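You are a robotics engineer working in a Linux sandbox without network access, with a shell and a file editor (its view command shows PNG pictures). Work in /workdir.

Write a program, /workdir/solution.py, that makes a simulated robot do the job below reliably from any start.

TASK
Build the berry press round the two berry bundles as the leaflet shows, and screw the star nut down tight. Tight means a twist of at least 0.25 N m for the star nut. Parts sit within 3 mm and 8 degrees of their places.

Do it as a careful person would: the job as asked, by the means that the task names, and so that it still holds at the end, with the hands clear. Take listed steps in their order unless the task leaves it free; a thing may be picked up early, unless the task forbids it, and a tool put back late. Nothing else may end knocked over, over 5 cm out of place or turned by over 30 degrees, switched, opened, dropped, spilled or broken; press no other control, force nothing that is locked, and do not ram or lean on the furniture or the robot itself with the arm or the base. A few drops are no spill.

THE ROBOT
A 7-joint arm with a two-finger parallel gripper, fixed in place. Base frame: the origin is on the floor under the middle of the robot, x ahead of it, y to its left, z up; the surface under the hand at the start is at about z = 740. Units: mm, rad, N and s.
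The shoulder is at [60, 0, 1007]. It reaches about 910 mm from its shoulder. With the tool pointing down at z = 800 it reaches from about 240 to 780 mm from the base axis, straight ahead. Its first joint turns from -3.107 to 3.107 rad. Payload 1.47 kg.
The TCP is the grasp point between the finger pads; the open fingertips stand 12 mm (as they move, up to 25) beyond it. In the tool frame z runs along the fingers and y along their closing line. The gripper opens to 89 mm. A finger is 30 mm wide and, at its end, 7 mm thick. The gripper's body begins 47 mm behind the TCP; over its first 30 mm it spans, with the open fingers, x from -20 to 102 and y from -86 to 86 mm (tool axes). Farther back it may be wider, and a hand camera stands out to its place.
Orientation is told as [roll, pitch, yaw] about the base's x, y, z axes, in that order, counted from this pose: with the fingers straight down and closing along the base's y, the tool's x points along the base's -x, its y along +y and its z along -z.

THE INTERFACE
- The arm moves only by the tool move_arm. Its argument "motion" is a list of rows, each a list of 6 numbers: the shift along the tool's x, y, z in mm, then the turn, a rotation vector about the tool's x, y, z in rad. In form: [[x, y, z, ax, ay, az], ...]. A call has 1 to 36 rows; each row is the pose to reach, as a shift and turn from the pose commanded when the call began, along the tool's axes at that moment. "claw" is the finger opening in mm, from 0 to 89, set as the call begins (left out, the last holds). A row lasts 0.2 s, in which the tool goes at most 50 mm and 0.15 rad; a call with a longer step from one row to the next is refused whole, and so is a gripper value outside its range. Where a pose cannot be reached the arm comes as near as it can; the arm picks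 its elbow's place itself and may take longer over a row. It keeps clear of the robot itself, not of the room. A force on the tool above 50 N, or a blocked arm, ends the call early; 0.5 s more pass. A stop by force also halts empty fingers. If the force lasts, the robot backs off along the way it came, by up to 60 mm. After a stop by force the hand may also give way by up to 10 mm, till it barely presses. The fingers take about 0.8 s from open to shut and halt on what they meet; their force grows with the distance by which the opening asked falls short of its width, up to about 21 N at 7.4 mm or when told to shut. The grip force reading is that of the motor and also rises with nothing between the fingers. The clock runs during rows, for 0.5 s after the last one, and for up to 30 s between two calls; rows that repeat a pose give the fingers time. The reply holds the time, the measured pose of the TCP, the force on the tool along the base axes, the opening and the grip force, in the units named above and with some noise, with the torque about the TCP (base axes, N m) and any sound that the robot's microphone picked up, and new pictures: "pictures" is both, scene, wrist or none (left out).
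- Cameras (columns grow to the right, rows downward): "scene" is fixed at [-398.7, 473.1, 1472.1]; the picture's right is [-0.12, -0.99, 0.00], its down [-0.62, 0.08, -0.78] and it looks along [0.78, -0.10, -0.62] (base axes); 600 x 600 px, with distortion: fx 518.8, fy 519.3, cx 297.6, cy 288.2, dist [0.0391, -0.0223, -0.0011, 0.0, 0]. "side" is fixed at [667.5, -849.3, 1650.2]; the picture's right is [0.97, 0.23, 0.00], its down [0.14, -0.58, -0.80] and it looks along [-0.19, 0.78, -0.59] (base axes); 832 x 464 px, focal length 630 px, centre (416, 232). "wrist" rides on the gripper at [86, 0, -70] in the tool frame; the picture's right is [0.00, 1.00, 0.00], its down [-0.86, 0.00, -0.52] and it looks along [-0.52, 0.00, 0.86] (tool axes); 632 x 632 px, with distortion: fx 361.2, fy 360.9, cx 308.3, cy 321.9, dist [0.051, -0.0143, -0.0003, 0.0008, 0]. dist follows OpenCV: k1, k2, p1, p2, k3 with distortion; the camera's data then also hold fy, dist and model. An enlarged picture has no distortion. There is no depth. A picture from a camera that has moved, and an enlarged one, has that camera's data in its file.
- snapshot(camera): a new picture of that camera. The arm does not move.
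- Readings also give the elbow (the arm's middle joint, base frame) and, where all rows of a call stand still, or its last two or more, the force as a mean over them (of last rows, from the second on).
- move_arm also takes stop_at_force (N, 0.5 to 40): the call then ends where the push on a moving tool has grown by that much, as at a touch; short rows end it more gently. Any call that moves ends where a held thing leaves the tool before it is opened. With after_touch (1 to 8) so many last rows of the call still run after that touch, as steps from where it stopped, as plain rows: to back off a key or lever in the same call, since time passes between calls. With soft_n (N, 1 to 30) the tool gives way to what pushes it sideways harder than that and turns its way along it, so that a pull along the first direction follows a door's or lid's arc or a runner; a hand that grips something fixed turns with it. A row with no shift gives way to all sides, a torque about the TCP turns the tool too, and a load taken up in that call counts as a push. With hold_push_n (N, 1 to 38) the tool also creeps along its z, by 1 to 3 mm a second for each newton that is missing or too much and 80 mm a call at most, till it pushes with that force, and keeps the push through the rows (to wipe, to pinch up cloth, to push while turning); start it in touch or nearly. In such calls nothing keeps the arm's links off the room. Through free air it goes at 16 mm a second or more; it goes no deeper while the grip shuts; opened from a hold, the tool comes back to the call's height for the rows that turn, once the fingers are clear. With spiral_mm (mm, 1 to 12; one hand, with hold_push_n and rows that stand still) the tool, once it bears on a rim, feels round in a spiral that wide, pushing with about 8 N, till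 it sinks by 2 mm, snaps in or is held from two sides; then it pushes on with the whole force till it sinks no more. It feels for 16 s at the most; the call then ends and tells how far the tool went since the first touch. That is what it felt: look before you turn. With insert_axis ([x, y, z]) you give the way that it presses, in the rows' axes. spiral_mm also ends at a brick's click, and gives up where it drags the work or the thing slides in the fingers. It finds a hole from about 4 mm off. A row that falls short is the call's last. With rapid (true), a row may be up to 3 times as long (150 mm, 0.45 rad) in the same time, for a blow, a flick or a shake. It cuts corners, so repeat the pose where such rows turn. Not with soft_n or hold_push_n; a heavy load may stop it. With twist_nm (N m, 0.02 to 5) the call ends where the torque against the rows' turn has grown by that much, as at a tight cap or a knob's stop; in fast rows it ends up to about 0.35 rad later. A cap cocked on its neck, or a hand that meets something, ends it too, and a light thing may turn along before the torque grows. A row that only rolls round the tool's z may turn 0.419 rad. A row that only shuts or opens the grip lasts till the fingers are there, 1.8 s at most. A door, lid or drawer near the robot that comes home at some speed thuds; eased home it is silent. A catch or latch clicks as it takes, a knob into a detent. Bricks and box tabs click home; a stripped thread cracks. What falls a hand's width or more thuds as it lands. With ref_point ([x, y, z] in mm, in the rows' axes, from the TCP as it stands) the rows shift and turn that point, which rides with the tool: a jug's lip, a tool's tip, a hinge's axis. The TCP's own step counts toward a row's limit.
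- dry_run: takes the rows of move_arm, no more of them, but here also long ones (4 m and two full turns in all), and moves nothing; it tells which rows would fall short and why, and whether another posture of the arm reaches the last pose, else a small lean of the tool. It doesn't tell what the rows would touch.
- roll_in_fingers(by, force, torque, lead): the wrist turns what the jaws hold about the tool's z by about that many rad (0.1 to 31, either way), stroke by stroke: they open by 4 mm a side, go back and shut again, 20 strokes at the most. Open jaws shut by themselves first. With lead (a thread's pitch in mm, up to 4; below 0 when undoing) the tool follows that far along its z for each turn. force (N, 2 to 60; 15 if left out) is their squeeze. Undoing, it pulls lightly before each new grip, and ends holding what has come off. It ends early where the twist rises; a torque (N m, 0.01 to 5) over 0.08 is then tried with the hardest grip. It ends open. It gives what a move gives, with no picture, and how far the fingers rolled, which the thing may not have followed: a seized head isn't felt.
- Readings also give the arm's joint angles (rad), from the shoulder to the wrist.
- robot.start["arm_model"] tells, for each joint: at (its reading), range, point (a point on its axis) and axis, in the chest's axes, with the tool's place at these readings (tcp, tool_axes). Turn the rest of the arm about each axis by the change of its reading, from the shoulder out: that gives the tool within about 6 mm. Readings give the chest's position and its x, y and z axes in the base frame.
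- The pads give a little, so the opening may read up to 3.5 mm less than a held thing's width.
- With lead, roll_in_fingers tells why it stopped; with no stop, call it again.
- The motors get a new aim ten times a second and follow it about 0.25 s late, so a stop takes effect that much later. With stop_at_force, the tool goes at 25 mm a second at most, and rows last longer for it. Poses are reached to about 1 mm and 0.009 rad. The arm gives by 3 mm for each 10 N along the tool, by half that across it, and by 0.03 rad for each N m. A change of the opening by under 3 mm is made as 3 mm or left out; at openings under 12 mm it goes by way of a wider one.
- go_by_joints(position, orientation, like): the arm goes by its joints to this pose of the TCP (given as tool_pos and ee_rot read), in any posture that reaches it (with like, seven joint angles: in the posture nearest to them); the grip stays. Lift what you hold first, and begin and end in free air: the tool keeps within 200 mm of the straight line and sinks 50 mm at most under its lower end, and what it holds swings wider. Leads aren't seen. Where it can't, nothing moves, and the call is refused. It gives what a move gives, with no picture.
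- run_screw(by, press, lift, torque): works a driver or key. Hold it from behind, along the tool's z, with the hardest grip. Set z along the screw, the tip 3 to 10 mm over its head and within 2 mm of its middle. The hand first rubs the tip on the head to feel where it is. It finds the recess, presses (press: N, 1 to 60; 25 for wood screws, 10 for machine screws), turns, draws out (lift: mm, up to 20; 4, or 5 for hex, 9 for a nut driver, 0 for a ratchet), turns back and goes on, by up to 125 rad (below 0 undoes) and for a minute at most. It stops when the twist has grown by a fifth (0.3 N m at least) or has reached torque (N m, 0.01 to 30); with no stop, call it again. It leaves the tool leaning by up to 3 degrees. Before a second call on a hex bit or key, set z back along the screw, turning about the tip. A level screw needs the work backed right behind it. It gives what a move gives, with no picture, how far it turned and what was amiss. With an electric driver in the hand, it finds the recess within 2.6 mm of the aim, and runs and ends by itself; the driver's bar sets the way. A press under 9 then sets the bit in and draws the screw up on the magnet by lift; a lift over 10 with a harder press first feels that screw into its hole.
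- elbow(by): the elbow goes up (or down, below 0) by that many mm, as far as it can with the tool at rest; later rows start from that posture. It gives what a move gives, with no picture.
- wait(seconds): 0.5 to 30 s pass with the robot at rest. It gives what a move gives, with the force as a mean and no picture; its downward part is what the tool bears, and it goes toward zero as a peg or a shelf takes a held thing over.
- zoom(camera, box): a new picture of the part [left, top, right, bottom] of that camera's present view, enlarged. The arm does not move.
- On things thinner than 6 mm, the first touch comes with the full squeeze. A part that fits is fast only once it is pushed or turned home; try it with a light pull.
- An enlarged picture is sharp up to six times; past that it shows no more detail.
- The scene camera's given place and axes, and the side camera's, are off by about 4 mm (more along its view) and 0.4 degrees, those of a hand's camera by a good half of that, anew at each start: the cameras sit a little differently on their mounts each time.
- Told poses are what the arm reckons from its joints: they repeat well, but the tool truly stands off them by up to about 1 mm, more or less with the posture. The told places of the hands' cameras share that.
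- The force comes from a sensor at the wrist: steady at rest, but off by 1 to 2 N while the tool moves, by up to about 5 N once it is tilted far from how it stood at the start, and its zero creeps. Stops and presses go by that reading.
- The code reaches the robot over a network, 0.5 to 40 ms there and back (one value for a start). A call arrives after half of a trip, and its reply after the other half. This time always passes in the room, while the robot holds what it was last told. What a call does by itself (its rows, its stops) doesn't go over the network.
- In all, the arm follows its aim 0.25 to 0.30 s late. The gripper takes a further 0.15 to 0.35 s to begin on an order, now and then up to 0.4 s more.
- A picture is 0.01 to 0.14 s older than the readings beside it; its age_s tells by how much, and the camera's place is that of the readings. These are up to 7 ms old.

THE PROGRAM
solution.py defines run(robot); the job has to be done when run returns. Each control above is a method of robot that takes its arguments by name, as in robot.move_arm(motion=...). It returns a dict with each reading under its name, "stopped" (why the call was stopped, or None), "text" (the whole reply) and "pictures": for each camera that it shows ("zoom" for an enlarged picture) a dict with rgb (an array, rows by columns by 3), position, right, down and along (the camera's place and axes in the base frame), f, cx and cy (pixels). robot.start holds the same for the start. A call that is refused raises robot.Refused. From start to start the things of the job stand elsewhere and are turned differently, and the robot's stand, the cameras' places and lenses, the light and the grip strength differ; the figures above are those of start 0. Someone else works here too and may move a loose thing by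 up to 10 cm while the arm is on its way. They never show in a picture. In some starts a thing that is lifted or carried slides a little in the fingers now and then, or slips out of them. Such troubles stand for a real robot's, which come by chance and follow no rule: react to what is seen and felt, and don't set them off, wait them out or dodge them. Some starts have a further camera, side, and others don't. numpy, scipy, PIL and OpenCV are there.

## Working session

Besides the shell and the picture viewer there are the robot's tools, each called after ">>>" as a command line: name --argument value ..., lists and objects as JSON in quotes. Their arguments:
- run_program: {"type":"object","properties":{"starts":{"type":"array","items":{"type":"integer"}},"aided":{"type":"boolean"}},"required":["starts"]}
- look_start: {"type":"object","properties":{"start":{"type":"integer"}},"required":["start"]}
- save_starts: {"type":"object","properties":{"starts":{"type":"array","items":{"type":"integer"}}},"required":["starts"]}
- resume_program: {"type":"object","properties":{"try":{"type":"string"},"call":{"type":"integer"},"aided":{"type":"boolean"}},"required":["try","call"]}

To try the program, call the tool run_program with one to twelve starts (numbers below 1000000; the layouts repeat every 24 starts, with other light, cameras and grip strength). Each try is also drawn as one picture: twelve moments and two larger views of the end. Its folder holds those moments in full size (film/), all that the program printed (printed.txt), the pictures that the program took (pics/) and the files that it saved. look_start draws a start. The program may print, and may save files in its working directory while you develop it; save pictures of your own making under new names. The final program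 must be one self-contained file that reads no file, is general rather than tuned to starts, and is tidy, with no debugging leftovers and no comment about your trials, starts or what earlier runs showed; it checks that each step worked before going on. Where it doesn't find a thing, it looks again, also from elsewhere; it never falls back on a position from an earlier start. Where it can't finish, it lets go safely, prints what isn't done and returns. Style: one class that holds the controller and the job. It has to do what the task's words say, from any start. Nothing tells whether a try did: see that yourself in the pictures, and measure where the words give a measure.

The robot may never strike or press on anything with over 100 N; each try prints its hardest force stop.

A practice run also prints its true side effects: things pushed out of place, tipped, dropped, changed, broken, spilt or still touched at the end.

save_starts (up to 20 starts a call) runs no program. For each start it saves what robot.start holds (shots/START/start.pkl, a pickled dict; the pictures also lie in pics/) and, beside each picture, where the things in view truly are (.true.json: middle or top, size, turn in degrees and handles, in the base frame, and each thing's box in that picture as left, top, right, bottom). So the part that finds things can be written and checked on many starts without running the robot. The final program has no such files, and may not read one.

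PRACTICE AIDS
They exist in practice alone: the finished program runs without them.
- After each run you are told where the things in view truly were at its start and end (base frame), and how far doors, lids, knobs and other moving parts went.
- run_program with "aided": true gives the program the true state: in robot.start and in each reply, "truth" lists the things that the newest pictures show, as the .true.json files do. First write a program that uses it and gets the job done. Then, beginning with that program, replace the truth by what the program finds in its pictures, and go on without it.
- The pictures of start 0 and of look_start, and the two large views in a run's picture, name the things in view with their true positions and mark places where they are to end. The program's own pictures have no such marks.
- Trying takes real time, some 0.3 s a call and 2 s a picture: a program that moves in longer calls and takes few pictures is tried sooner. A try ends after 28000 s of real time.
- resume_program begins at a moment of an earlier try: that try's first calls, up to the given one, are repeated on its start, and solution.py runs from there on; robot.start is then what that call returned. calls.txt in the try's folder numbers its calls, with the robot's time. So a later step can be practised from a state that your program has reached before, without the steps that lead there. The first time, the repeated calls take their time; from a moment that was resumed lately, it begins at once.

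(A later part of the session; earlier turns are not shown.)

>>> run_program --starts '[17,18,19,20,21,22,23,11,16,2,3,6]' --aided true

```text
start 17: the program ran to its end; ended at 1273 s after 624 calls; force stops 0; side effects: none; picture: runs/017_start17/film.png
truly, at the start (base frame, mm): berry bundle middle [588.0, 522.0, 776.0], turned 91.0 degrees; berry bundle middle [383.0, 670.0, 776.0], turned -39.0 degrees; oak stave middle [228.0, 579.0, 798.0], turned -52.0 degrees; oak stave middle [255.0, 545.0, 798.0], turned -52.0 degrees; oak stave middle [282.0, 510.0, 798.0], turned -52.0 degrees; oak stave middle [309.0, 475.0, 798.0], turned -52.0 degrees; oak stave middle [336.0, 440.0, 798.0], turned -52.0 degrees; oak stave middle [671.0, 141.0, 798.0], turned -73.0 degrees; oak stave middle [684.0, 99.0, 798.0], turned -73.0 degrees; oak stave middle [697.0, 57.0, 798.0], turned -73.0 degrees; oak stave middle [710.0, 15.0, 798.0], turned -73.0 degrees; oak stave middle [723.0, -27.0, 798.0], turned -73.0 degrees; black hoop middle [453.0, 549.0, 747.0], turned 50.0 degrees; rimmed top hoop middle [726.0, 249.0, 748.0], turned 139.0 degrees; pressing plate middle [567.0, 191.0, 760.0], turned -179.0 degrees; pressing block middle [476.0, 270.0, 751.0], turned -103.0 degrees
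truly, at the end (base frame, mm): berry bundle middle [571.0, 391.0, 798.0], turned 134.0 degrees; berry bundle middle [603.0, 358.0, 798.0], turned -45.0 degrees; oak stave middle [541.0, 351.0, 812.0], turned -153.0 degrees; oak stave middle [536.0, 382.0, 812.0], turned -9.0 degrees; oak stave middle [550.0, 411.0, 812.0], turned -45.0 degrees; oak stave middle [579.0, 426.0, 812.0], turned -81.0 degrees; oak stave middle [611.0, 421.0, 812.0], turned -118.0 degrees; oak stave middle [564.0, 328.0, 812.0], turned -116.0 degrees; oak stave middle [595.0, 323.0, 812.0], turned -80.0 degrees; oak stave middle [624.0, 338.0, 812.0], turned -45.0 degrees; oak stave middle [639.0, 367.0, 812.0], turned -9.0 degrees; oak stave middle [632.0, 398.0, 812.0], turned 28.0 degrees; black hoop middle [587.0, 375.0, 787.0], turned -45.0 degrees; rimmed top hoop middle [587.0, 375.0, 857.0], turned 135.0 degrees; pressing plate middle [587.0, 375.0, 854.0], turned -178.0 degrees; pressing block middle [587.0, 375.0, 885.0], turned -45.0 degrees
DONE

start 18: the program ran to its end; ended at 1037 s after 508 calls; force stops 0; side effects: none; picture: runs/017_start18/film.png
truly, at the start (base frame, mm): berry bundle middle [126.0, 512.0, 776.0], turned -69.0 degrees; berry bundle middle [268.0, 824.0, 776.0], turned -151.0 degrees; oak stave middle [160.0, 454.0, 798.0], turned -51.0 degrees; oak stave middle [187.0, 419.0, 798.0], turned -51.0 degrees; oak stave middle [215.0, 385.0, 798.0], turned -51.0 degrees; oak stave middle [243.0, 351.0, 798.0], turned -51.0 degrees; oak stave middle [270.0, 317.0, 798.0], turned -51.0 degrees; oak stave middle [510.0, 180.0, 798.0], turned -52.0 degrees; oak stave middle [537.0, 145.0, 798.0], turned -52.0 degrees;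 oak stave middle [564.0, 111.0, 798.0], turned -52.0 degrees; oak stave middle [592.0, 76.0, 798.0], turned -52.0 degrees; oak stave middle [619.0, 41.0, 798.0], turned -52.0 degrees; black hoop middle [325.0, 522.0, 747.0], turned 53.0 degrees; rimmed top hoop middle [611.0, 273.0, 748.0], turned 34.0 degrees; pressing plate middle [749.0, -29.0, 760.0], turned -113.0 degrees; pressing block middle [250.0, 713.0, 751.0], turned -145.0 degrees
truly, at the end (base frame, mm): berry bundle middle [429.0, 392.0, 798.0], turned 135.0 degrees; berry bundle middle [461.0, 358.0, 798.0], turned -45.0 degrees; oak stave middle [401.0, 351.0, 812.0], turned -152.0 degrees; oak stave middle [394.0, 382.0, 812.0], turned -9.0 degrees; oak stave middle [409.0, 411.0, 812.0], turned -45.0 degrees; oak stave middle [437.0, 426.0, 812.0], turned -80.0 degrees; oak stave middle [469.0, 421.0, 812.0], turned -116.0 degrees; oak stave middle [423.0, 329.0, 812.0], turned 63.0 degrees; oak stave middle [454.0, 323.0, 812.0], turned 98.0 degrees; oak stave middle [482.0, 338.0, 812.0], turned -46.0 degrees; oak stave middle [497.0, 366.0, 812.0], turned -10.0 degrees; oak stave middle [492.0, 398.0, 812.0], turned 27.0 degrees; black hoop middle [447.0, 374.0, 787.0], turned -45.0 degrees; rimmed top hoop middle [447.0, 376.0, 857.0], turned 135.0 degrees; pressing plate middle [446.0, 375.0, 854.0], turned -59.0 degrees; pressing block middle [446.0, 374.0, 885.0], turned 135.0 degrees
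DONE

start 19: the program ran to its end; ended at 1061 s after 511 calls; force stops 0; side effects: none; picture: runs/017_start19/film.png
truly, at the start (base frame, mm): berry bundle middle [458.0, 689.0, 776.0], turned 63.0 degrees; berry bundle middle [332.0, 598.0, 776.0], turned 106.0 degrees; oak stave middle [177.0, 425.0, 798.0], turned -26.0 degrees; oak stave middle [217.0, 406.0, 798.0], turned -26.0 degrees; oak stave middle [256.0, 387.0, 798.0], turned -26.0 degrees; oak stave middle [296.0, 368.0, 798.0], turned -26.0 degrees; oak stave middle [336.0, 349.0, 798.0], turned -26.0 degrees; oak stave middle [490.0, 83.0, 798.0], turned -41.0 degrees; oak stave middle [523.0, 54.0, 798.0], turned -41.0 degrees; oak stave middle [557.0, 26.0, 798.0], turned -41.0 degrees; oak stave middle [590.0, -3.0, 798.0], turned -41.0 degrees; oak stave middle [623.0, -32.0, 798.0], turned -41.0 degrees; black hoop middle [403.0, 499.0, 747.0], turned 43.0 degrees; rimmed top hoop middle [727.0, 201.0, 748.0], turned 153.0 degrees; pressing plate middle [773.0, -44.0, 760.0], turned 123.0 degrees; pressing block middle [548.0, 445.0, 751.0], turned -10.0 degrees
truly, at the end (base frame, mm): berry bundle middle [533.0, 288.0, 798.0], turned -45.0 degrees; berry bundle middle [500.0, 321.0, 798.0], turned 134.0 degrees; oak stave middle [470.0, 280.0, 812.0], turned -154.0 degrees; oak stave middle [509.0, 355.0, 812.0], turned -81.0 degrees; oak stave middle [539.0, 350.0, 812.0], turned -117.0 degrees; oak stave middle [479.0, 341.0, 812.0], turned -45.0 degrees; oak stave middle [493.0, 257.0, 812.0], turned 63.0 degrees; oak stave middle [465.0, 312.0, 812.0], turned -9.0 degrees; oak stave middle [525.0, 253.0, 812.0], turned 99.0 degrees; oak stave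 middle [553.0, 267.0, 812.0], turned -45.0 degrees; oak stave middle [568.0, 296.0, 812.0], turned -9.0 degrees; oak stave middle [563.0, 328.0, 812.0], turned 27.0 degrees; black hoop middle [516.0, 304.0, 787.0], turned -45.0 degrees; rimmed top hoop middle [516.0, 304.0, 857.0], turned 136.0 degrees; pressing plate middle [516.0, 304.0, 854.0], turned 156.0 degrees; pressing block middle [516.0, 304.0, 885.0], turned -44.0 degrees
DONE

start 20: the program ran to its end; ended at 1090 s after 518 calls; force stops 0; side effects: none; picture: runs/017_start20/film.png
truly, at the start (base frame, mm): berry bundle middle [96.0, 484.0, 776.0], turned -82.0 degrees; berry bundle middle [314.0, 704.0, 776.0], turned -26.0 degrees; oak stave middle [126.0, 565.0, 798.0], turned -46.0 degrees; oak stave middle [157.0, 533.0, 798.0], turned -46.0 degrees; oak stave middle [187.0, 501.0, 798.0], turned -46.0 degrees; oak stave middle [218.0, 469.0, 798.0], turned -46.0 degrees; oak stave middle [248.0, 438.0, 798.0], turned -46.0 degrees; oak stave middle [606.0, 264.0, 798.0], turned -50.0 degrees; oak stave middle [635.0, 230.0, 798.0], turned -50.0 degrees; oak stave middle [663.0, 197.0, 798.0], turned -50.0 degrees; oak stave middle [692.0, 163.0, 798.0], turned -50.0 degrees; oak stave middle [720.0, 130.0, 798.0], turned -50.0 degrees; black hoop middle [356.0, 519.0, 747.0], turned 156.0 degrees; rimmed top hoop middle [839.0, 305.0, 748.0], turned -24.0 degrees; pressing plate middle [655.0, 14.0, 760.0], turned -85.0 degrees; pressing block middle [208.0, 634.0, 751.0], turned -113.0 degrees
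truly, at the end (base frame, mm): berry bundle middle [464.0, 427.0, 798.0], turned 135.0 degrees; berry bundle middle [498.0, 393.0, 798.0], turned -45.0 degrees; oak stave middle [436.0, 387.0, 812.0], turned -153.0 degrees; oak stave middle [430.0, 418.0, 812.0], turned -9.0 degrees; oak stave middle [445.0, 447.0, 812.0], turned -44.0 degrees; oak stave middle [473.0, 461.0, 812.0], turned -81.0 degrees; oak stave middle [505.0, 456.0, 812.0], turned -117.0 degrees; oak stave middle [457.0, 364.0, 812.0], turned -117.0 degrees; oak stave middle [489.0, 359.0, 812.0], turned -80.0 degrees; oak stave middle [516.0, 374.0, 812.0], turned -46.0 degrees; oak stave middle [532.0, 402.0, 812.0], turned -10.0 degrees; oak stave middle [527.0, 433.0, 812.0], turned 27.0 degrees; black hoop middle [480.0, 411.0, 787.0], turned 135.0 degrees; rimmed top hoop middle [483.0, 410.0, 857.0], turned 135.0 degrees; pressing plate middle [481.0, 411.0, 854.0], turned -33.0 degrees; pressing block middle [481.0, 410.0, 885.0], turned 134.0 degrees
DONE

start 21: the program ran to its end; ended at 1002 s after 477 calls; force stops 0; side effects: none; picture: runs/017_start21/film.png
truly, at the start (base frame, mm): berry bundle middle [388.0, 459.0, 776.0], turned 8.0 degrees; berry bundle middle [497.0, 438.0, 776.0], turned -135.0 degrees; oak stave middle [17.0, 449.0, 798.0], turned -22.0 degrees; oak stave middle [58.0, 433.0, 798.0], turned -22.0 degrees; oak stave middle [98.0, 417.0, 798.0], turned -22.0 degrees; oak stave middle [139.0, 400.0, 798.0], turned -22.0 degrees; oak stave middle [180.0, 384.0, 798.0], turned -22.0 degrees; oak stave middle [373.0, 107.0, 798.0], turned -36.0 degrees; oak stave middle [409.0, 81.0, 798.0], turned -36.0 degrees; oak stave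 middle [444.0, 55.0, 798.0], turned -36.0 degrees; oak stave middle [480.0, 29.0, 798.0], turned -36.0 degrees; oak stave middle [515.0, 3.0, 798.0], turned -36.0 degrees; black hoop middle [272.0, 509.0, 747.0], turned 41.0 degrees; rimmed top hoop middle [547.0, 275.0, 748.0], turned -143.0 degrees; pressing plate middle [765.0, 218.0, 760.0], turned 143.0 degrees; pressing block middle [256.0, 339.0, 751.0], turned 161.0 degrees
truly, at the end (base frame, mm): berry bundle middle [394.0, 356.0, 798.0], turned 135.0 degrees; berry bundle middle [427.0, 323.0, 798.0], turned -45.0 degrees; oak stave middle [461.0, 331.0, 812.0], turned 170.0 degrees; oak stave middle [447.0, 302.0, 812.0], turned 135.0 degrees; oak stave middle [386.0, 293.0, 812.0], turned 63.0 degrees; oak stave middle [364.0, 316.0, 812.0], turned -153.0 degrees; oak stave middle [359.0, 347.0, 812.0], turned -9.0 degrees; oak stave middle [434.0, 385.0, 812.0], turned -117.0 degrees; oak stave middle [402.0, 389.0, 812.0], turned -81.0 degrees; oak stave middle [374.0, 376.0, 812.0], turned -45.0 degrees; oak stave middle [418.0, 289.0, 812.0], turned -81.0 degrees; oak stave middle [456.0, 363.0, 812.0], turned 27.0 degrees; black hoop middle [409.0, 340.0, 787.0], turned -45.0 degrees; rimmed top hoop middle [411.0, 338.0, 857.0], turned -45.0 degrees; pressing plate middle [410.0, 339.0, 854.0], turned 153.0 degrees; pressing block middle [410.0, 340.0, 885.0], turned 135.0 degrees
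DONE

start 22: the program ran to its end; ended at 1078 s after 509 calls; force stops 0; side effects: none; picture: runs/017_start22/film.png
truly, at the start (base frame, mm): berry bundle middle [75.0, 471.0, 776.0], turned -71.0 degrees; berry bundle middle [322.0, 613.0, 776.0], turned -125.0 degrees; oak stave middle [140.0, 431.0, 798.0], turned -42.0 degrees; oak stave middle [173.0, 402.0, 798.0], turned -42.0 degrees; oak stave middle [206.0, 373.0, 798.0], turned -42.0 degrees; oak stave middle [238.0, 343.0, 798.0], turned -42.0 degrees; oak stave middle [271.0, 314.0, 798.0], turned -42.0 degrees; oak stave middle [435.0, 101.0, 798.0], turned -47.0 degrees; oak stave middle [465.0, 69.0, 798.0], turned -47.0 degrees; oak stave middle [495.0, 37.0, 798.0], turned -47.0 degrees; oak stave middle [525.0, 4.0, 798.0], turned -47.0 degrees; oak stave middle [555.0, -28.0, 798.0], turned -47.0 degrees; black hoop middle [326.0, 421.0, 747.0], turned 138.0 degrees; rimmed top hoop middle [633.0, 208.0, 748.0], turned 63.0 degrees; pressing plate middle [734.0, -6.0, 760.0], turned 115.0 degrees; pressing block middle [374.0, 196.0, 751.0], turned 69.0 degrees
truly, at the end (base frame, mm): berry bundle middle [500.0, 320.0, 798.0], turned 135.0 degrees; berry bundle middle [533.0, 286.0, 798.0], turned -45.0 degrees; oak stave middle [553.0, 267.0, 812.0], turned 135.0 degrees; oak stave middle [493.0, 257.0, 812.0], turned 64.0 degrees; oak stave middle [465.0, 312.0, 812.0], turned -8.0 degrees; oak stave middle [508.0, 354.0, 812.0], turned -81.0 degrees; oak stave middle [540.0, 350.0, 812.0], turned -117.0 degrees; oak stave middle [479.0, 341.0, 812.0], turned -44.0 degrees; oak stave middle [470.0, 281.0, 812.0], turned 28.0 degrees; oak stave middle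 [525.0, 254.0, 812.0], turned 99.0 degrees; oak stave middle [567.0, 295.0, 812.0], turned 171.0 degrees; oak stave middle [562.0, 327.0, 812.0], turned 27.0 degrees; black hoop middle [516.0, 304.0, 787.0], turned 134.0 degrees; rimmed top hoop middle [517.0, 304.0, 857.0], turned 135.0 degrees; pressing plate middle [516.0, 305.0, 854.0], turned 150.0 degrees; pressing block middle [516.0, 304.0, 885.0], turned 135.0 degrees
DONE

start 23: the program ran to its end; ended at 1067 s after 476 calls; force stops 0; side effects: none; picture: runs/017_start23/film.png
truly, at the start (base frame, mm): berry bundle middle [196.0, 443.0, 776.0], turned -114.0 degrees; berry bundle middle [323.0, 620.0, 776.0], turned 158.0 degrees; oak stave middle [326.0, 471.0, 798.0], turned -46.0 degrees; oak stave middle [357.0, 439.0, 798.0], turned -46.0 degrees; oak stave middle [387.0, 407.0, 798.0], turned -46.0 degrees; oak stave middle [418.0, 375.0, 798.0], turned -46.0 degrees; oak stave middle [448.0, 343.0, 798.0], turned -46.0 degrees; oak stave middle [569.0, 94.0, 798.0], turned -49.0 degrees; oak stave middle [598.0, 61.0, 798.0], turned -49.0 degrees; oak stave middle [627.0, 28.0, 798.0], turned -49.0 degrees; oak stave middle [656.0, -5.0, 798.0], turned -49.0 degrees; oak stave middle [685.0, -39.0, 798.0], turned -49.0 degrees; black hoop middle [478.0, 497.0, 747.0], turned 132.0 degrees; rimmed top hoop middle [713.0, 224.0, 748.0], turned 117.0 degrees; pressing plate middle [888.0, 57.0, 760.0], turned 21.0 degrees; pressing block middle [561.0, -10.0, 751.0], turned -56.0 degrees
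truly, at the end (base frame, mm): berry bundle middle [535.0, 286.0, 798.0], turned 135.0 degrees; berry bundle middle [568.0, 252.0, 798.0], turned -45.0 degrees; oak stave middle [528.0, 222.0, 812.0], turned -117.0 degrees; oak stave middle [505.0, 245.0, 812.0], turned -153.0 degrees; oak stave middle [500.0, 276.0, 812.0], turned -9.0 degrees; oak stave middle [543.0, 320.0, 812.0], turned -81.0 degrees; oak stave middle [515.0, 305.0, 812.0], turned -44.0 degrees; oak stave middle [575.0, 315.0, 812.0], turned -117.0 degrees; oak stave middle [560.0, 217.0, 812.0], turned -81.0 degrees; oak stave middle [589.0, 232.0, 812.0], turned -45.0 degrees; oak stave middle [603.0, 261.0, 812.0], turned -9.0 degrees; oak stave middle [598.0, 292.0, 812.0], turned 27.0 degrees; black hoop middle [552.0, 268.0, 787.0], turned 135.0 degrees; rimmed top hoop middle [552.0, 269.0, 857.0], turned 136.0 degrees; pressing plate middle [552.0, 268.0, 854.0], turned 47.0 degrees; pressing block middle [552.0, 270.0, 885.0], turned -44.0 degrees
DONE

start 11: the program ran to its end; ended at 1254 s after 561 calls; force stops 0; side effects: none; picture: runs/017_start11/film.png
truly, at the start (base frame, mm): berry bundle middle [253.0, 343.0, 776.0], turned -143.0 degrees; berry bundle middle [226.0, 494.0, 776.0], turned -120.0 degrees; oak stave middle [319.0, 374.0, 798.0], turned -47.0 degrees; oak stave middle [349.0, 342.0, 798.0], turned -47.0 degrees; oak stave middle [378.0, 310.0, 798.0], turned -47.0 degrees; oak stave middle [408.0, 277.0, 798.0], turned -47.0 degrees; oak stave middle [438.0, 245.0, 798.0], turned -47.0 degrees; oak stave middle [662.0, 6.0, 798.0], turned -45.0 degrees; oak stave middle [693.0, -25.0, 798.0], turned -45.0 degrees; oak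 stave middle [724.0, -56.0, 798.0], turned -45.0 degrees; oak stave middle [756.0, -87.0, 798.0], turned -45.0 degrees; oak stave middle [787.0, -118.0, 798.0], turned -45.0 degrees; black hoop middle [487.0, 543.0, 747.0], turned 53.0 degrees; rimmed top hoop middle [732.0, 92.0, 748.0], turned 136.0 degrees; pressing plate middle [870.0, -17.0, 760.0], turned 160.0 degrees; pressing block middle [528.0, 4.0, 751.0], turned -52.0 degrees
truly, at the end (base frame, mm): berry bundle middle [606.0, 215.0, 798.0], turned 134.0 degrees; berry bundle middle [639.0, 180.0, 798.0], turned -45.0 degrees; oak stave middle [576.0, 175.0, 812.0], turned -153.0 degrees; oak stave middle [586.0, 234.0, 812.0], turned -45.0 degrees; oak stave middle [646.0, 244.0, 812.0], turned -117.0 degrees; oak stave middle [614.0, 249.0, 812.0], turned 98.0 degrees; oak stave middle [571.0, 206.0, 812.0], turned -8.0 degrees; oak stave middle [599.0, 151.0, 812.0], turned -118.0 degrees; oak stave middle [630.0, 147.0, 812.0], turned -81.0 degrees; oak stave middle [659.0, 161.0, 812.0], turned -45.0 degrees; oak stave middle [674.0, 190.0, 812.0], turned -9.0 degrees; oak stave middle [669.0, 222.0, 812.0], turned 27.0 degrees; black hoop middle [622.0, 198.0, 787.0], turned 134.0 degrees; rimmed top hoop middle [623.0, 198.0, 857.0], turned 135.0 degrees; pressing plate middle [623.0, 198.0, 854.0], turned 165.0 degrees; pressing block middle [622.0, 197.0, 885.0], turned -44.0 degrees
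DONE

start 16: the program ran to its end; ended at 1159 s after 554 calls; force stops 0; side effects: none; picture: runs/017_start16/film.png
truly, at the start (base frame, mm): berry bundle middle [227.0, 690.0, 776.0], turned 3.0 degrees; berry bundle middle [405.0, 653.0, 776.0], turned -33.0 degrees; oak stave middle [165.0, 378.0, 798.0], turned -25.0 degrees; oak stave middle [205.0, 360.0, 798.0], turned -25.0 degrees; oak stave middle [244.0, 341.0, 798.0], turned -25.0 degrees; oak stave middle [284.0, 322.0, 798.0], turned -25.0 degrees; oak stave middle [324.0, 304.0, 798.0], turned -25.0 degrees; oak stave middle [499.0, 87.0, 798.0], turned -40.0 degrees; oak stave middle [532.0, 59.0, 798.0], turned -40.0 degrees; oak stave middle [566.0, 31.0, 798.0], turned -40.0 degrees; oak stave middle [600.0, 2.0, 798.0], turned -40.0 degrees; oak stave middle [634.0, -26.0, 798.0], turned -40.0 degrees; black hoop middle [379.0, 446.0, 747.0], turned -131.0 degrees; rimmed top hoop middle [726.0, 114.0, 748.0], turned -80.0 degrees; pressing plate middle [777.0, -93.0, 760.0], turned -68.0 degrees; pressing block middle [396.0, 151.0, 751.0], turned 65.0 degrees
truly, at the end (base frame, mm): berry bundle middle [499.0, 321.0, 798.0], turned 135.0 degrees; berry bundle middle [532.0, 287.0, 798.0], turned -45.0 degrees; oak stave middle [480.0, 341.0, 812.0], turned -45.0 degrees; oak stave middle [539.0, 350.0, 812.0], turned -117.0 degrees; oak stave middle [508.0, 355.0, 812.0], turned -81.0 degrees; oak stave middle [465.0, 312.0, 812.0], turned -9.0 degrees; oak stave middle [470.0, 280.0, 812.0], turned 27.0 degrees; oak stave middle [493.0, 257.0, 812.0], turned 63.0 degrees; oak stave middle [525.0, 252.0, 812.0], turned 99.0 degrees; oak stave middle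 [552.0, 267.0, 812.0], turned -45.0 degrees; oak stave middle [567.0, 295.0, 812.0], turned -9.0 degrees; oak stave middle [562.0, 327.0, 812.0], turned 27.0 degrees; black hoop middle [517.0, 304.0, 787.0], turned 135.0 degrees; rimmed top hoop middle [516.0, 303.0, 857.0], turned -45.0 degrees; pressing plate middle [516.0, 303.0, 854.0], turned -31.0 degrees; pressing block middle [517.0, 304.0, 885.0], turned 135.0 degrees
DONE

start 2: the program ran to its end; ended at 1021 s after 469 calls; force stops 0; side effects: none; picture: runs/017_start2/film.png
truly, at the start (base frame, mm): berry bundle middle [408.0, 277.0, 776.0], turned -170.0 degrees; berry bundle middle [335.0, 370.0, 776.0], turned 57.0 degrees; oak stave middle [152.0, 540.0, 798.0], turned -54.0 degrees; oak stave middle [178.0, 504.0, 798.0], turned -54.0 degrees; oak stave middle [204.0, 469.0, 798.0], turned -54.0 degrees; oak stave middle [230.0, 433.0, 798.0], turned -54.0 degrees; oak stave middle [256.0, 397.0, 798.0], turned -54.0 degrees; oak stave middle [563.0, 121.0, 798.0], turned -71.0 degrees; oak stave middle [577.0, 80.0, 798.0], turned -71.0 degrees; oak stave middle [592.0, 38.0, 798.0], turned -71.0 degrees; oak stave middle [606.0, -3.0, 798.0], turned -71.0 degrees; oak stave middle [620.0, -45.0, 798.0], turned -71.0 degrees; black hoop middle [431.0, 477.0, 747.0], turned 35.0 degrees; rimmed top hoop middle [736.0, 214.0, 748.0], turned 43.0 degrees; pressing plate middle [868.0, 128.0, 760.0], turned 79.0 degrees; pressing block middle [464.0, 170.0, 751.0], turned 95.0 degrees
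truly, at the end (base frame, mm): berry bundle middle [499.0, 320.0, 798.0], turned 134.0 degrees; berry bundle middle [533.0, 287.0, 798.0], turned -46.0 degrees; oak stave middle [568.0, 296.0, 812.0], turned 171.0 degrees; oak stave middle [465.0, 312.0, 812.0], turned 171.0 degrees; oak stave middle [479.0, 340.0, 812.0], turned -45.0 degrees; oak stave middle [508.0, 356.0, 812.0], turned -81.0 degrees; oak stave middle [539.0, 349.0, 812.0], turned -117.0 degrees; oak stave middle [470.0, 280.0, 812.0], turned 27.0 degrees; oak stave middle [493.0, 258.0, 812.0], turned 63.0 degrees; oak stave middle [525.0, 253.0, 812.0], turned -80.0 degrees; oak stave middle [553.0, 267.0, 812.0], turned -44.0 degrees; oak stave middle [562.0, 327.0, 812.0], turned 27.0 degrees; black hoop middle [516.0, 304.0, 787.0], turned -45.0 degrees; rimmed top hoop middle [516.0, 304.0, 857.0], turned 136.0 degrees; pressing plate middle [517.0, 304.0, 854.0], turned 94.0 degrees; pressing block middle [516.0, 304.0, 885.0], turned 136.0 degrees
DONE

start 3: the program ran to its end; ended at 992 s after 463 calls; force stops 0; side effects: none; picture: runs/017_start3/film.png
truly, at the start (base frame, mm): berry bundle middle [185.0, 579.0, 776.0], turned -123.0 degrees; berry bundle middle [523.0, 421.0, 776.0], turned 62.0 degrees; oak stave middle [232.0, 364.0, 798.0], turned -43.0 degrees; oak stave middle [264.0, 334.0, 798.0], turned -43.0 degrees; oak stave middle [296.0, 304.0, 798.0], turned -43.0 degrees; oak stave middle [329.0, 274.0, 798.0], turned -43.0 degrees; oak stave middle [361.0, 244.0, 798.0], turned -43.0 degrees; oak stave middle [578.0, 102.0, 798.0], turned -45.0 degrees; oak stave middle [609.0, 71.0, 798.0], turned -45.0 degrees; oak stave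 middle [640.0, 39.0, 798.0], turned -45.0 degrees; oak stave middle [671.0, 8.0, 798.0], turned -45.0 degrees; oak stave middle [701.0, -23.0, 798.0], turned -45.0 degrees; black hoop middle [358.0, 503.0, 747.0], turned -25.0 degrees; rimmed top hoop middle [707.0, 200.0, 748.0], turned -118.0 degrees; pressing plate middle [849.0, 125.0, 760.0], turned 50.0 degrees; pressing block middle [164.0, 485.0, 751.0], turned -150.0 degrees
truly, at the end (base frame, mm): berry bundle middle [500.0, 321.0, 798.0], turned 135.0 degrees; berry bundle middle [533.0, 287.0, 798.0], turned -45.0 degrees; oak stave middle [470.0, 281.0, 812.0], turned -153.0 degrees; oak stave middle [465.0, 312.0, 812.0], turned -9.0 degrees; oak stave middle [509.0, 355.0, 812.0], turned -81.0 degrees; oak stave middle [540.0, 350.0, 812.0], turned -117.0 degrees; oak stave middle [479.0, 341.0, 812.0], turned -45.0 degrees; oak stave middle [493.0, 257.0, 812.0], turned 63.0 degrees; oak stave middle [525.0, 253.0, 812.0], turned 99.0 degrees; oak stave middle [553.0, 267.0, 812.0], turned -45.0 degrees; oak stave middle [567.0, 295.0, 812.0], turned -10.0 degrees; oak stave middle [562.0, 328.0, 812.0], turned 27.0 degrees; black hoop middle [516.0, 304.0, 787.0], turned -45.0 degrees; rimmed top hoop middle [516.0, 304.0, 857.0], turned -45.0 degrees; pressing plate middle [516.0, 304.0, 854.0], turned 72.0 degrees; pressing block middle [516.0, 304.0, 885.0], turned 135.0 degrees
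DONE

start 6: the program ran to its end; ended at 1041 s after 495 calls; force stops 0; side effects: none; picture: runs/017_start6/film.png
truly, at the start (base frame, mm): berry bundle middle [495.0, 646.0, 776.0], turned -18.0 degrees; berry bundle middle [256.0, 610.0, 776.0], turned -73.0 degrees; oak stave middle [207.0, 521.0, 798.0], turned -63.0 degrees; oak stave middle [227.0, 482.0, 798.0], turned -63.0 degrees; oak stave middle [248.0, 443.0, 798.0], turned -63.0 degrees; oak stave middle [268.0, 404.0, 798.0], turned -63.0 degrees; oak stave middle [288.0, 365.0, 798.0], turned -63.0 degrees; oak stave middle [610.0, 0.0, 798.0], turned -50.0 degrees; oak stave middle [638.0, -34.0, 798.0], turned -50.0 degrees; oak stave middle [666.0, -67.0, 798.0], turned -50.0 degrees; oak stave middle [694.0, -101.0, 798.0], turned -50.0 degrees; oak stave middle [722.0, -135.0, 798.0], turned -50.0 degrees; black hoop middle [476.0, 454.0, 747.0], turned -55.0 degrees; rimmed top hoop middle [688.0, 192.0, 748.0], turned -138.0 degrees; pressing plate middle [762.0, 51.0, 760.0], turned -73.0 degrees; pressing block middle [390.0, 234.0, 751.0], turned -172.0 degrees
truly, at the end (base frame, mm): berry bundle middle [568.0, 254.0, 798.0], turned -46.0 degrees; berry bundle middle [535.0, 285.0, 798.0], turned 134.0 degrees; oak stave middle [506.0, 245.0, 812.0], turned -153.0 degrees; oak stave middle [500.0, 276.0, 812.0], turned 171.0 degrees; oak stave middle [515.0, 305.0, 812.0], turned -45.0 degrees; oak stave middle [544.0, 320.0, 812.0], turned -81.0 degrees; oak stave middle [576.0, 315.0, 812.0], turned -117.0 degrees; oak stave middle [529.0, 222.0, 812.0], turned 63.0 degrees; oak stave middle [560.0, 218.0, 812.0], turned 100.0 degrees; oak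 stave middle [588.0, 231.0, 812.0], turned -45.0 degrees; oak stave middle [603.0, 260.0, 812.0], turned -9.0 degrees; oak stave middle [598.0, 292.0, 812.0], turned 27.0 degrees; black hoop middle [551.0, 269.0, 787.0], turned -45.0 degrees; rimmed top hoop middle [551.0, 269.0, 857.0], turned -46.0 degrees; pressing plate middle [552.0, 269.0, 854.0], turned -49.0 degrees; pressing block middle [552.0, 269.0, 885.0], turned 134.0 degrees
DONE
```

```bash
cd /workdir && pgrep -af k23.py; wc -l dev/mc0.txt; grep -c NONE dev/mc0.txt; tail -30 dev/mc0.txt; wc -l src/*.py; ls runs | tail -15
```

```text
702 dev/mc0.txt
3
12 plate [34 base 1.70] <878 13 740 y6 t0> 818 84 11
12 block [70 base 0.50] <659 12 740 y148 t0> 599 10 4
12 nut [43 base 0.95] <645 -3 740 y20 t0> 585 26 0
13 bundle [56 base 0.90] <113 538 740 y143 t0> 541 122 1
13 bundle [56 None 2.12] <355 711 740 y60 t0> 770 101 4
13 top hoop [15.80 base 5.83] <677 338 740 y113 t0> 703 14 0
13 plate [34 base 0.15] <742 -41 740 y21 t0> 683 81 10
13 block [28 base 1.94] <488 637 740 y16 t0> 767 5 3
13 nut [43 base 1.06] <407 289 740 y5 t0> 452 11 0
14 bundle [56 base 0.92] <142 490 740 y-177 t0> 497 65 1
14 bundle [56 base 0.99] <186 654 740 y116 t0> 666 163 1
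14 black hoop [16 base 4.77] <309 523 740 y43 t0> 579 76 1
14 top hoop [15.80 base 5.86] <715 198 740 y9 t0> 685 79 0
14 plate [34 base 0.66] <803 -16 740 y25 t0> 743 62 11
14 block [70 base 0.49] <532 133 740 y66 t0> 490 12 3
14 nut [43 base 0.96] <458 499 740 y24 t0> 639 45 0
15 bundle [56 None 1.04] <756 18 740 y51 t0> 696 25 3
15 bundle [56 None 1.03] <635 424 740 y-1 t0> 714 118 3
15 black hoop [16 base 4.80] <600 138 740 y17 t0> 557 29 0
15 top hoop [15.80 base 5.93] <696 -245 740 y32 t0> 681 40 0
15 plate [34 base 0.16] <653 -395 740 y38 t0> 712 70 11
15 block [70 base 0.39] <552 85 740 y121 t0> 499 17 3
15 nut [43 base 0.99] <502 -89 740 y17 t0> 451 15 0
16 bundle [28.60 None 2.09] <196 772 740 y-4 t0> 784 207 3
16 bundle [56 base 0.96] <318 634 740 y-29 t0> 685 114 1
16 black hoop [16 base 4.78] <333 501 740 y56 t0> 570 65 1
16 top hoop [15.80 base 5.82] <704 156 740 y104 t0> 662 35 0
16 plate [34 base 0.14] <695 -92 740 y-4 t0> 642 30 11
16 block [28 base 0.75] <430 182 740 y72 t0> 412 8 3
16 nut [43 base 0.97] <634 191 740 y-1 t0> 605 54 0
  209 src/a_geo.py
  220 src/b_vis.py
 1083 src/c_job.py
 1512 total
016_start7
016_start8
016_start9
017_start11
017_start16
017_start17
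017_start18
017_start19
017_start2
017_start20
017_start21
017_start22
017_start23
017_start3
017_start6
```

```bash
cd /workdir && python dev/ev.py 017 14 | cut -c1-220 | head -150
```

```text
--- 017_start2 3 t1019
#409 STOP move_arm touch row 9 [-0.4, -0.4, -0.4]
#410 STOP move_arm stopped in row 3: it sank and bears again, or is held from two sides [-0.1, -1.2, 1.7]
#410 t770 note plate left=[-2.04 -2.32 -1.69] force=[-0.10 -1.20 1.70] text=time: 770.3
--- 017_start3 0 t990

--- 017_start6 2 t1039
#49 t86 plan bundle plan=[<0 0 71 y-90 t16> 28.60 None 0.00 1.91]
#452 t813 plan nut plan=[<2 0 31 y180 t10> 43 None 0.00 2.23]
--- 017_start11 6 t1252
#24 t46 plan bundle plan=[<0 0 71 y-90 t10> 28.60 None 0.00 2.09]
#282 REFUSED go_by_joints it found no way there; nothing moved
#402 t789 plan black hoop plan=[<45 41 28 y132 t0> 4.89 None 0.00 7.69]
#527 STOP move_arm touch row 8 [-0.4, -0.8, -0.4]
#528 STOP move_arm stopped in row 3: it sank and bears again, or is held from two sides [0.9, 0.0, 0.9]
#528 t1036 note block left=[-1.39 -0.81 -0.12] force=[0.90 0.00 0.90] text=time: 1036.4
--- 017_start16 7 t1157
#35 REFUSED go_by_joints it found no way there; nothing moved
#61 t134 plan bundle plan=[<0 0 71 y90 t10> 28.60 None 0.00 1.43]
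#360 t658 plan black hoop plan=[<32 52 28 y148 t0> 4.89 None 0.00 7.39]
#486 t879 plan nut plan=[<-3 0 35 y180 t10> 43 None 0.00 3.43]
#513 t927 confirm nut =0.14 mean=0.68
#517 t932 inspect nut =0.05 share=-1.00 <663 171 740 y-156 t1>
#530 t952 found nut =0.90 share=0.62 <661 241 739 y176 t1>
--- 017_start17 12 t1271
#24 t45 plan bundle plan=[<1 0 68 y180 t10> 56 None 0.00 1.67]
#60 STOP move_arm stopped in row 10: the held thing left the tool [-0.2, -0.3, -0.1]
#60 SOUND thud
#73 t119 found bundle =0.88 share=0.71 <571 390 763 y134 t0> | err [0.17 -0.93 0.50] yaw -0 tilt 0/0
#79 t133 plan bundle plan=[<0 0 71 y90 t10> 28.60 None 0.00 1.50]
#239 REFUSED go_by_joints it found no way there; nothing moved
#457 t820 held stave =0.90 slid=[-1.3 0.5 1.7 | 0.5 -0.2 -0.0] | err [0.38 -0.19 9.22] yaw 0 tilt 0/0
#461 t827 held stave =0.96 slid=[-5.8 0.2 6.7 | -0.2 0.3 0.2] | err [-0.12 0.25 0.13] yaw 0 tilt 0/0
#472 t840 plan black hoop plan=[<17 59 28 y164 t0> 4.89 None 0.00 7.39]
#480 t852 confirm black hoop =0.11 mean=0.55 | err [-13.91 66.06 0.14] yaw 0 tilt 0/0
#484 t857 inspect black hoop =0.08 share=-0.79 <453 549 740 y-130 t0> | err [-13.74 65.61 0.14] yaw 0 tilt 0/0
#497 t877 found black hoop =0.85 share=0.88 <467 483 739 y50 t0> | err [-0.38 -0.08 -0.89] yaw 0 tilt 0/0
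--- 017_start18 7 t1035
#51 t85 plan bundle plan=[<0 20 31 y-90 t60> 28.60 None 0.00 8.41]
#450 STOP move_arm touch row 8 [-0.2, -0.2, 1.0]
#451 STOP move_arm stopped in row 3: it sank and bears again, or is held from two sides [0.0, -0.4, 1.1]
#451 t793 note block left=[-0.79 -1.17 -1.47] force=[0.00 -0.40 1.10] text=time: 793.4
#467 t810 confirm nut =0.12 mean=0.67
#471 t815 inspect nut =0.03 share=-1.00 <476 54 740 y94 t1>
#484 t833 found nut =0.88 share=0.66 <546 25 740 y36 t1>
--- 017_start19 2 t1059
#49 t85 plan bundle plan=[<2 -0 68 y-0 t22> 56 None 0.00 2.63]
#466 t822 plan nut plan=[<2 0 31 y180 t10> 43 None 0.00 2.73]
--- 017_start20 3 t1089
#51 t85 plan bundle plan=[<0 0 71 y90 t10> 28.60 None 0.00 1.62]
#263 REFUSED go_by_joints it found no way there; nothing moved
#388 t682 plan top hoop plan=[<-35 44 33 y-132 t30> 15.80 None 0.00 9.87]
--- 017_start21 1 t1000
#144 t250 held stave =0.71 slid=[-0.6 -0.7 0.3 | -0.9 1.9 -0.7] | err [1.50 0.81 4.28] yaw 1 tilt 1/2
--- 017_start22 8 t1076
#38 t66 held bundle =0.73 slid=[-0.5 -0.1 11.0 | 1.4 2.7 -0.1] | err [1.44 -1.07 -2.41] yaw -0 tilt 2/3
#42 t75 held bundle =0.85 slid=[3.4 -0.8 -1.5 | -0.8 -4.2 0.1] | err [0.12 -1.02 -1.28] yaw 0 tilt 5/4
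#91 t159 held stave =0.89 slid=[-0.7 1.0 6.5 | -0.0 -0.8 0.5] | err [0.02 -0.11 1.22] yaw -0 tilt 1/1
#418 STOP move_arm touch row 27 [-0.9, -0.6, 0.9]
#423 STOP move_arm touch row 8 [-1.0, -1.5, -0.4]
#424 t786 note plate left=[-0.25 -1.81 2.48] force=[-0.70 -1.20 -0.60] text=time: 786.5
#469 SOUND thud
#481 t864 found nut =0.88 share=0.66 <642 105 739 y11 t1>
--- 017_start23 1 t1066
#62 REFUSED go_by_joints it found no way there; nothing moved
```

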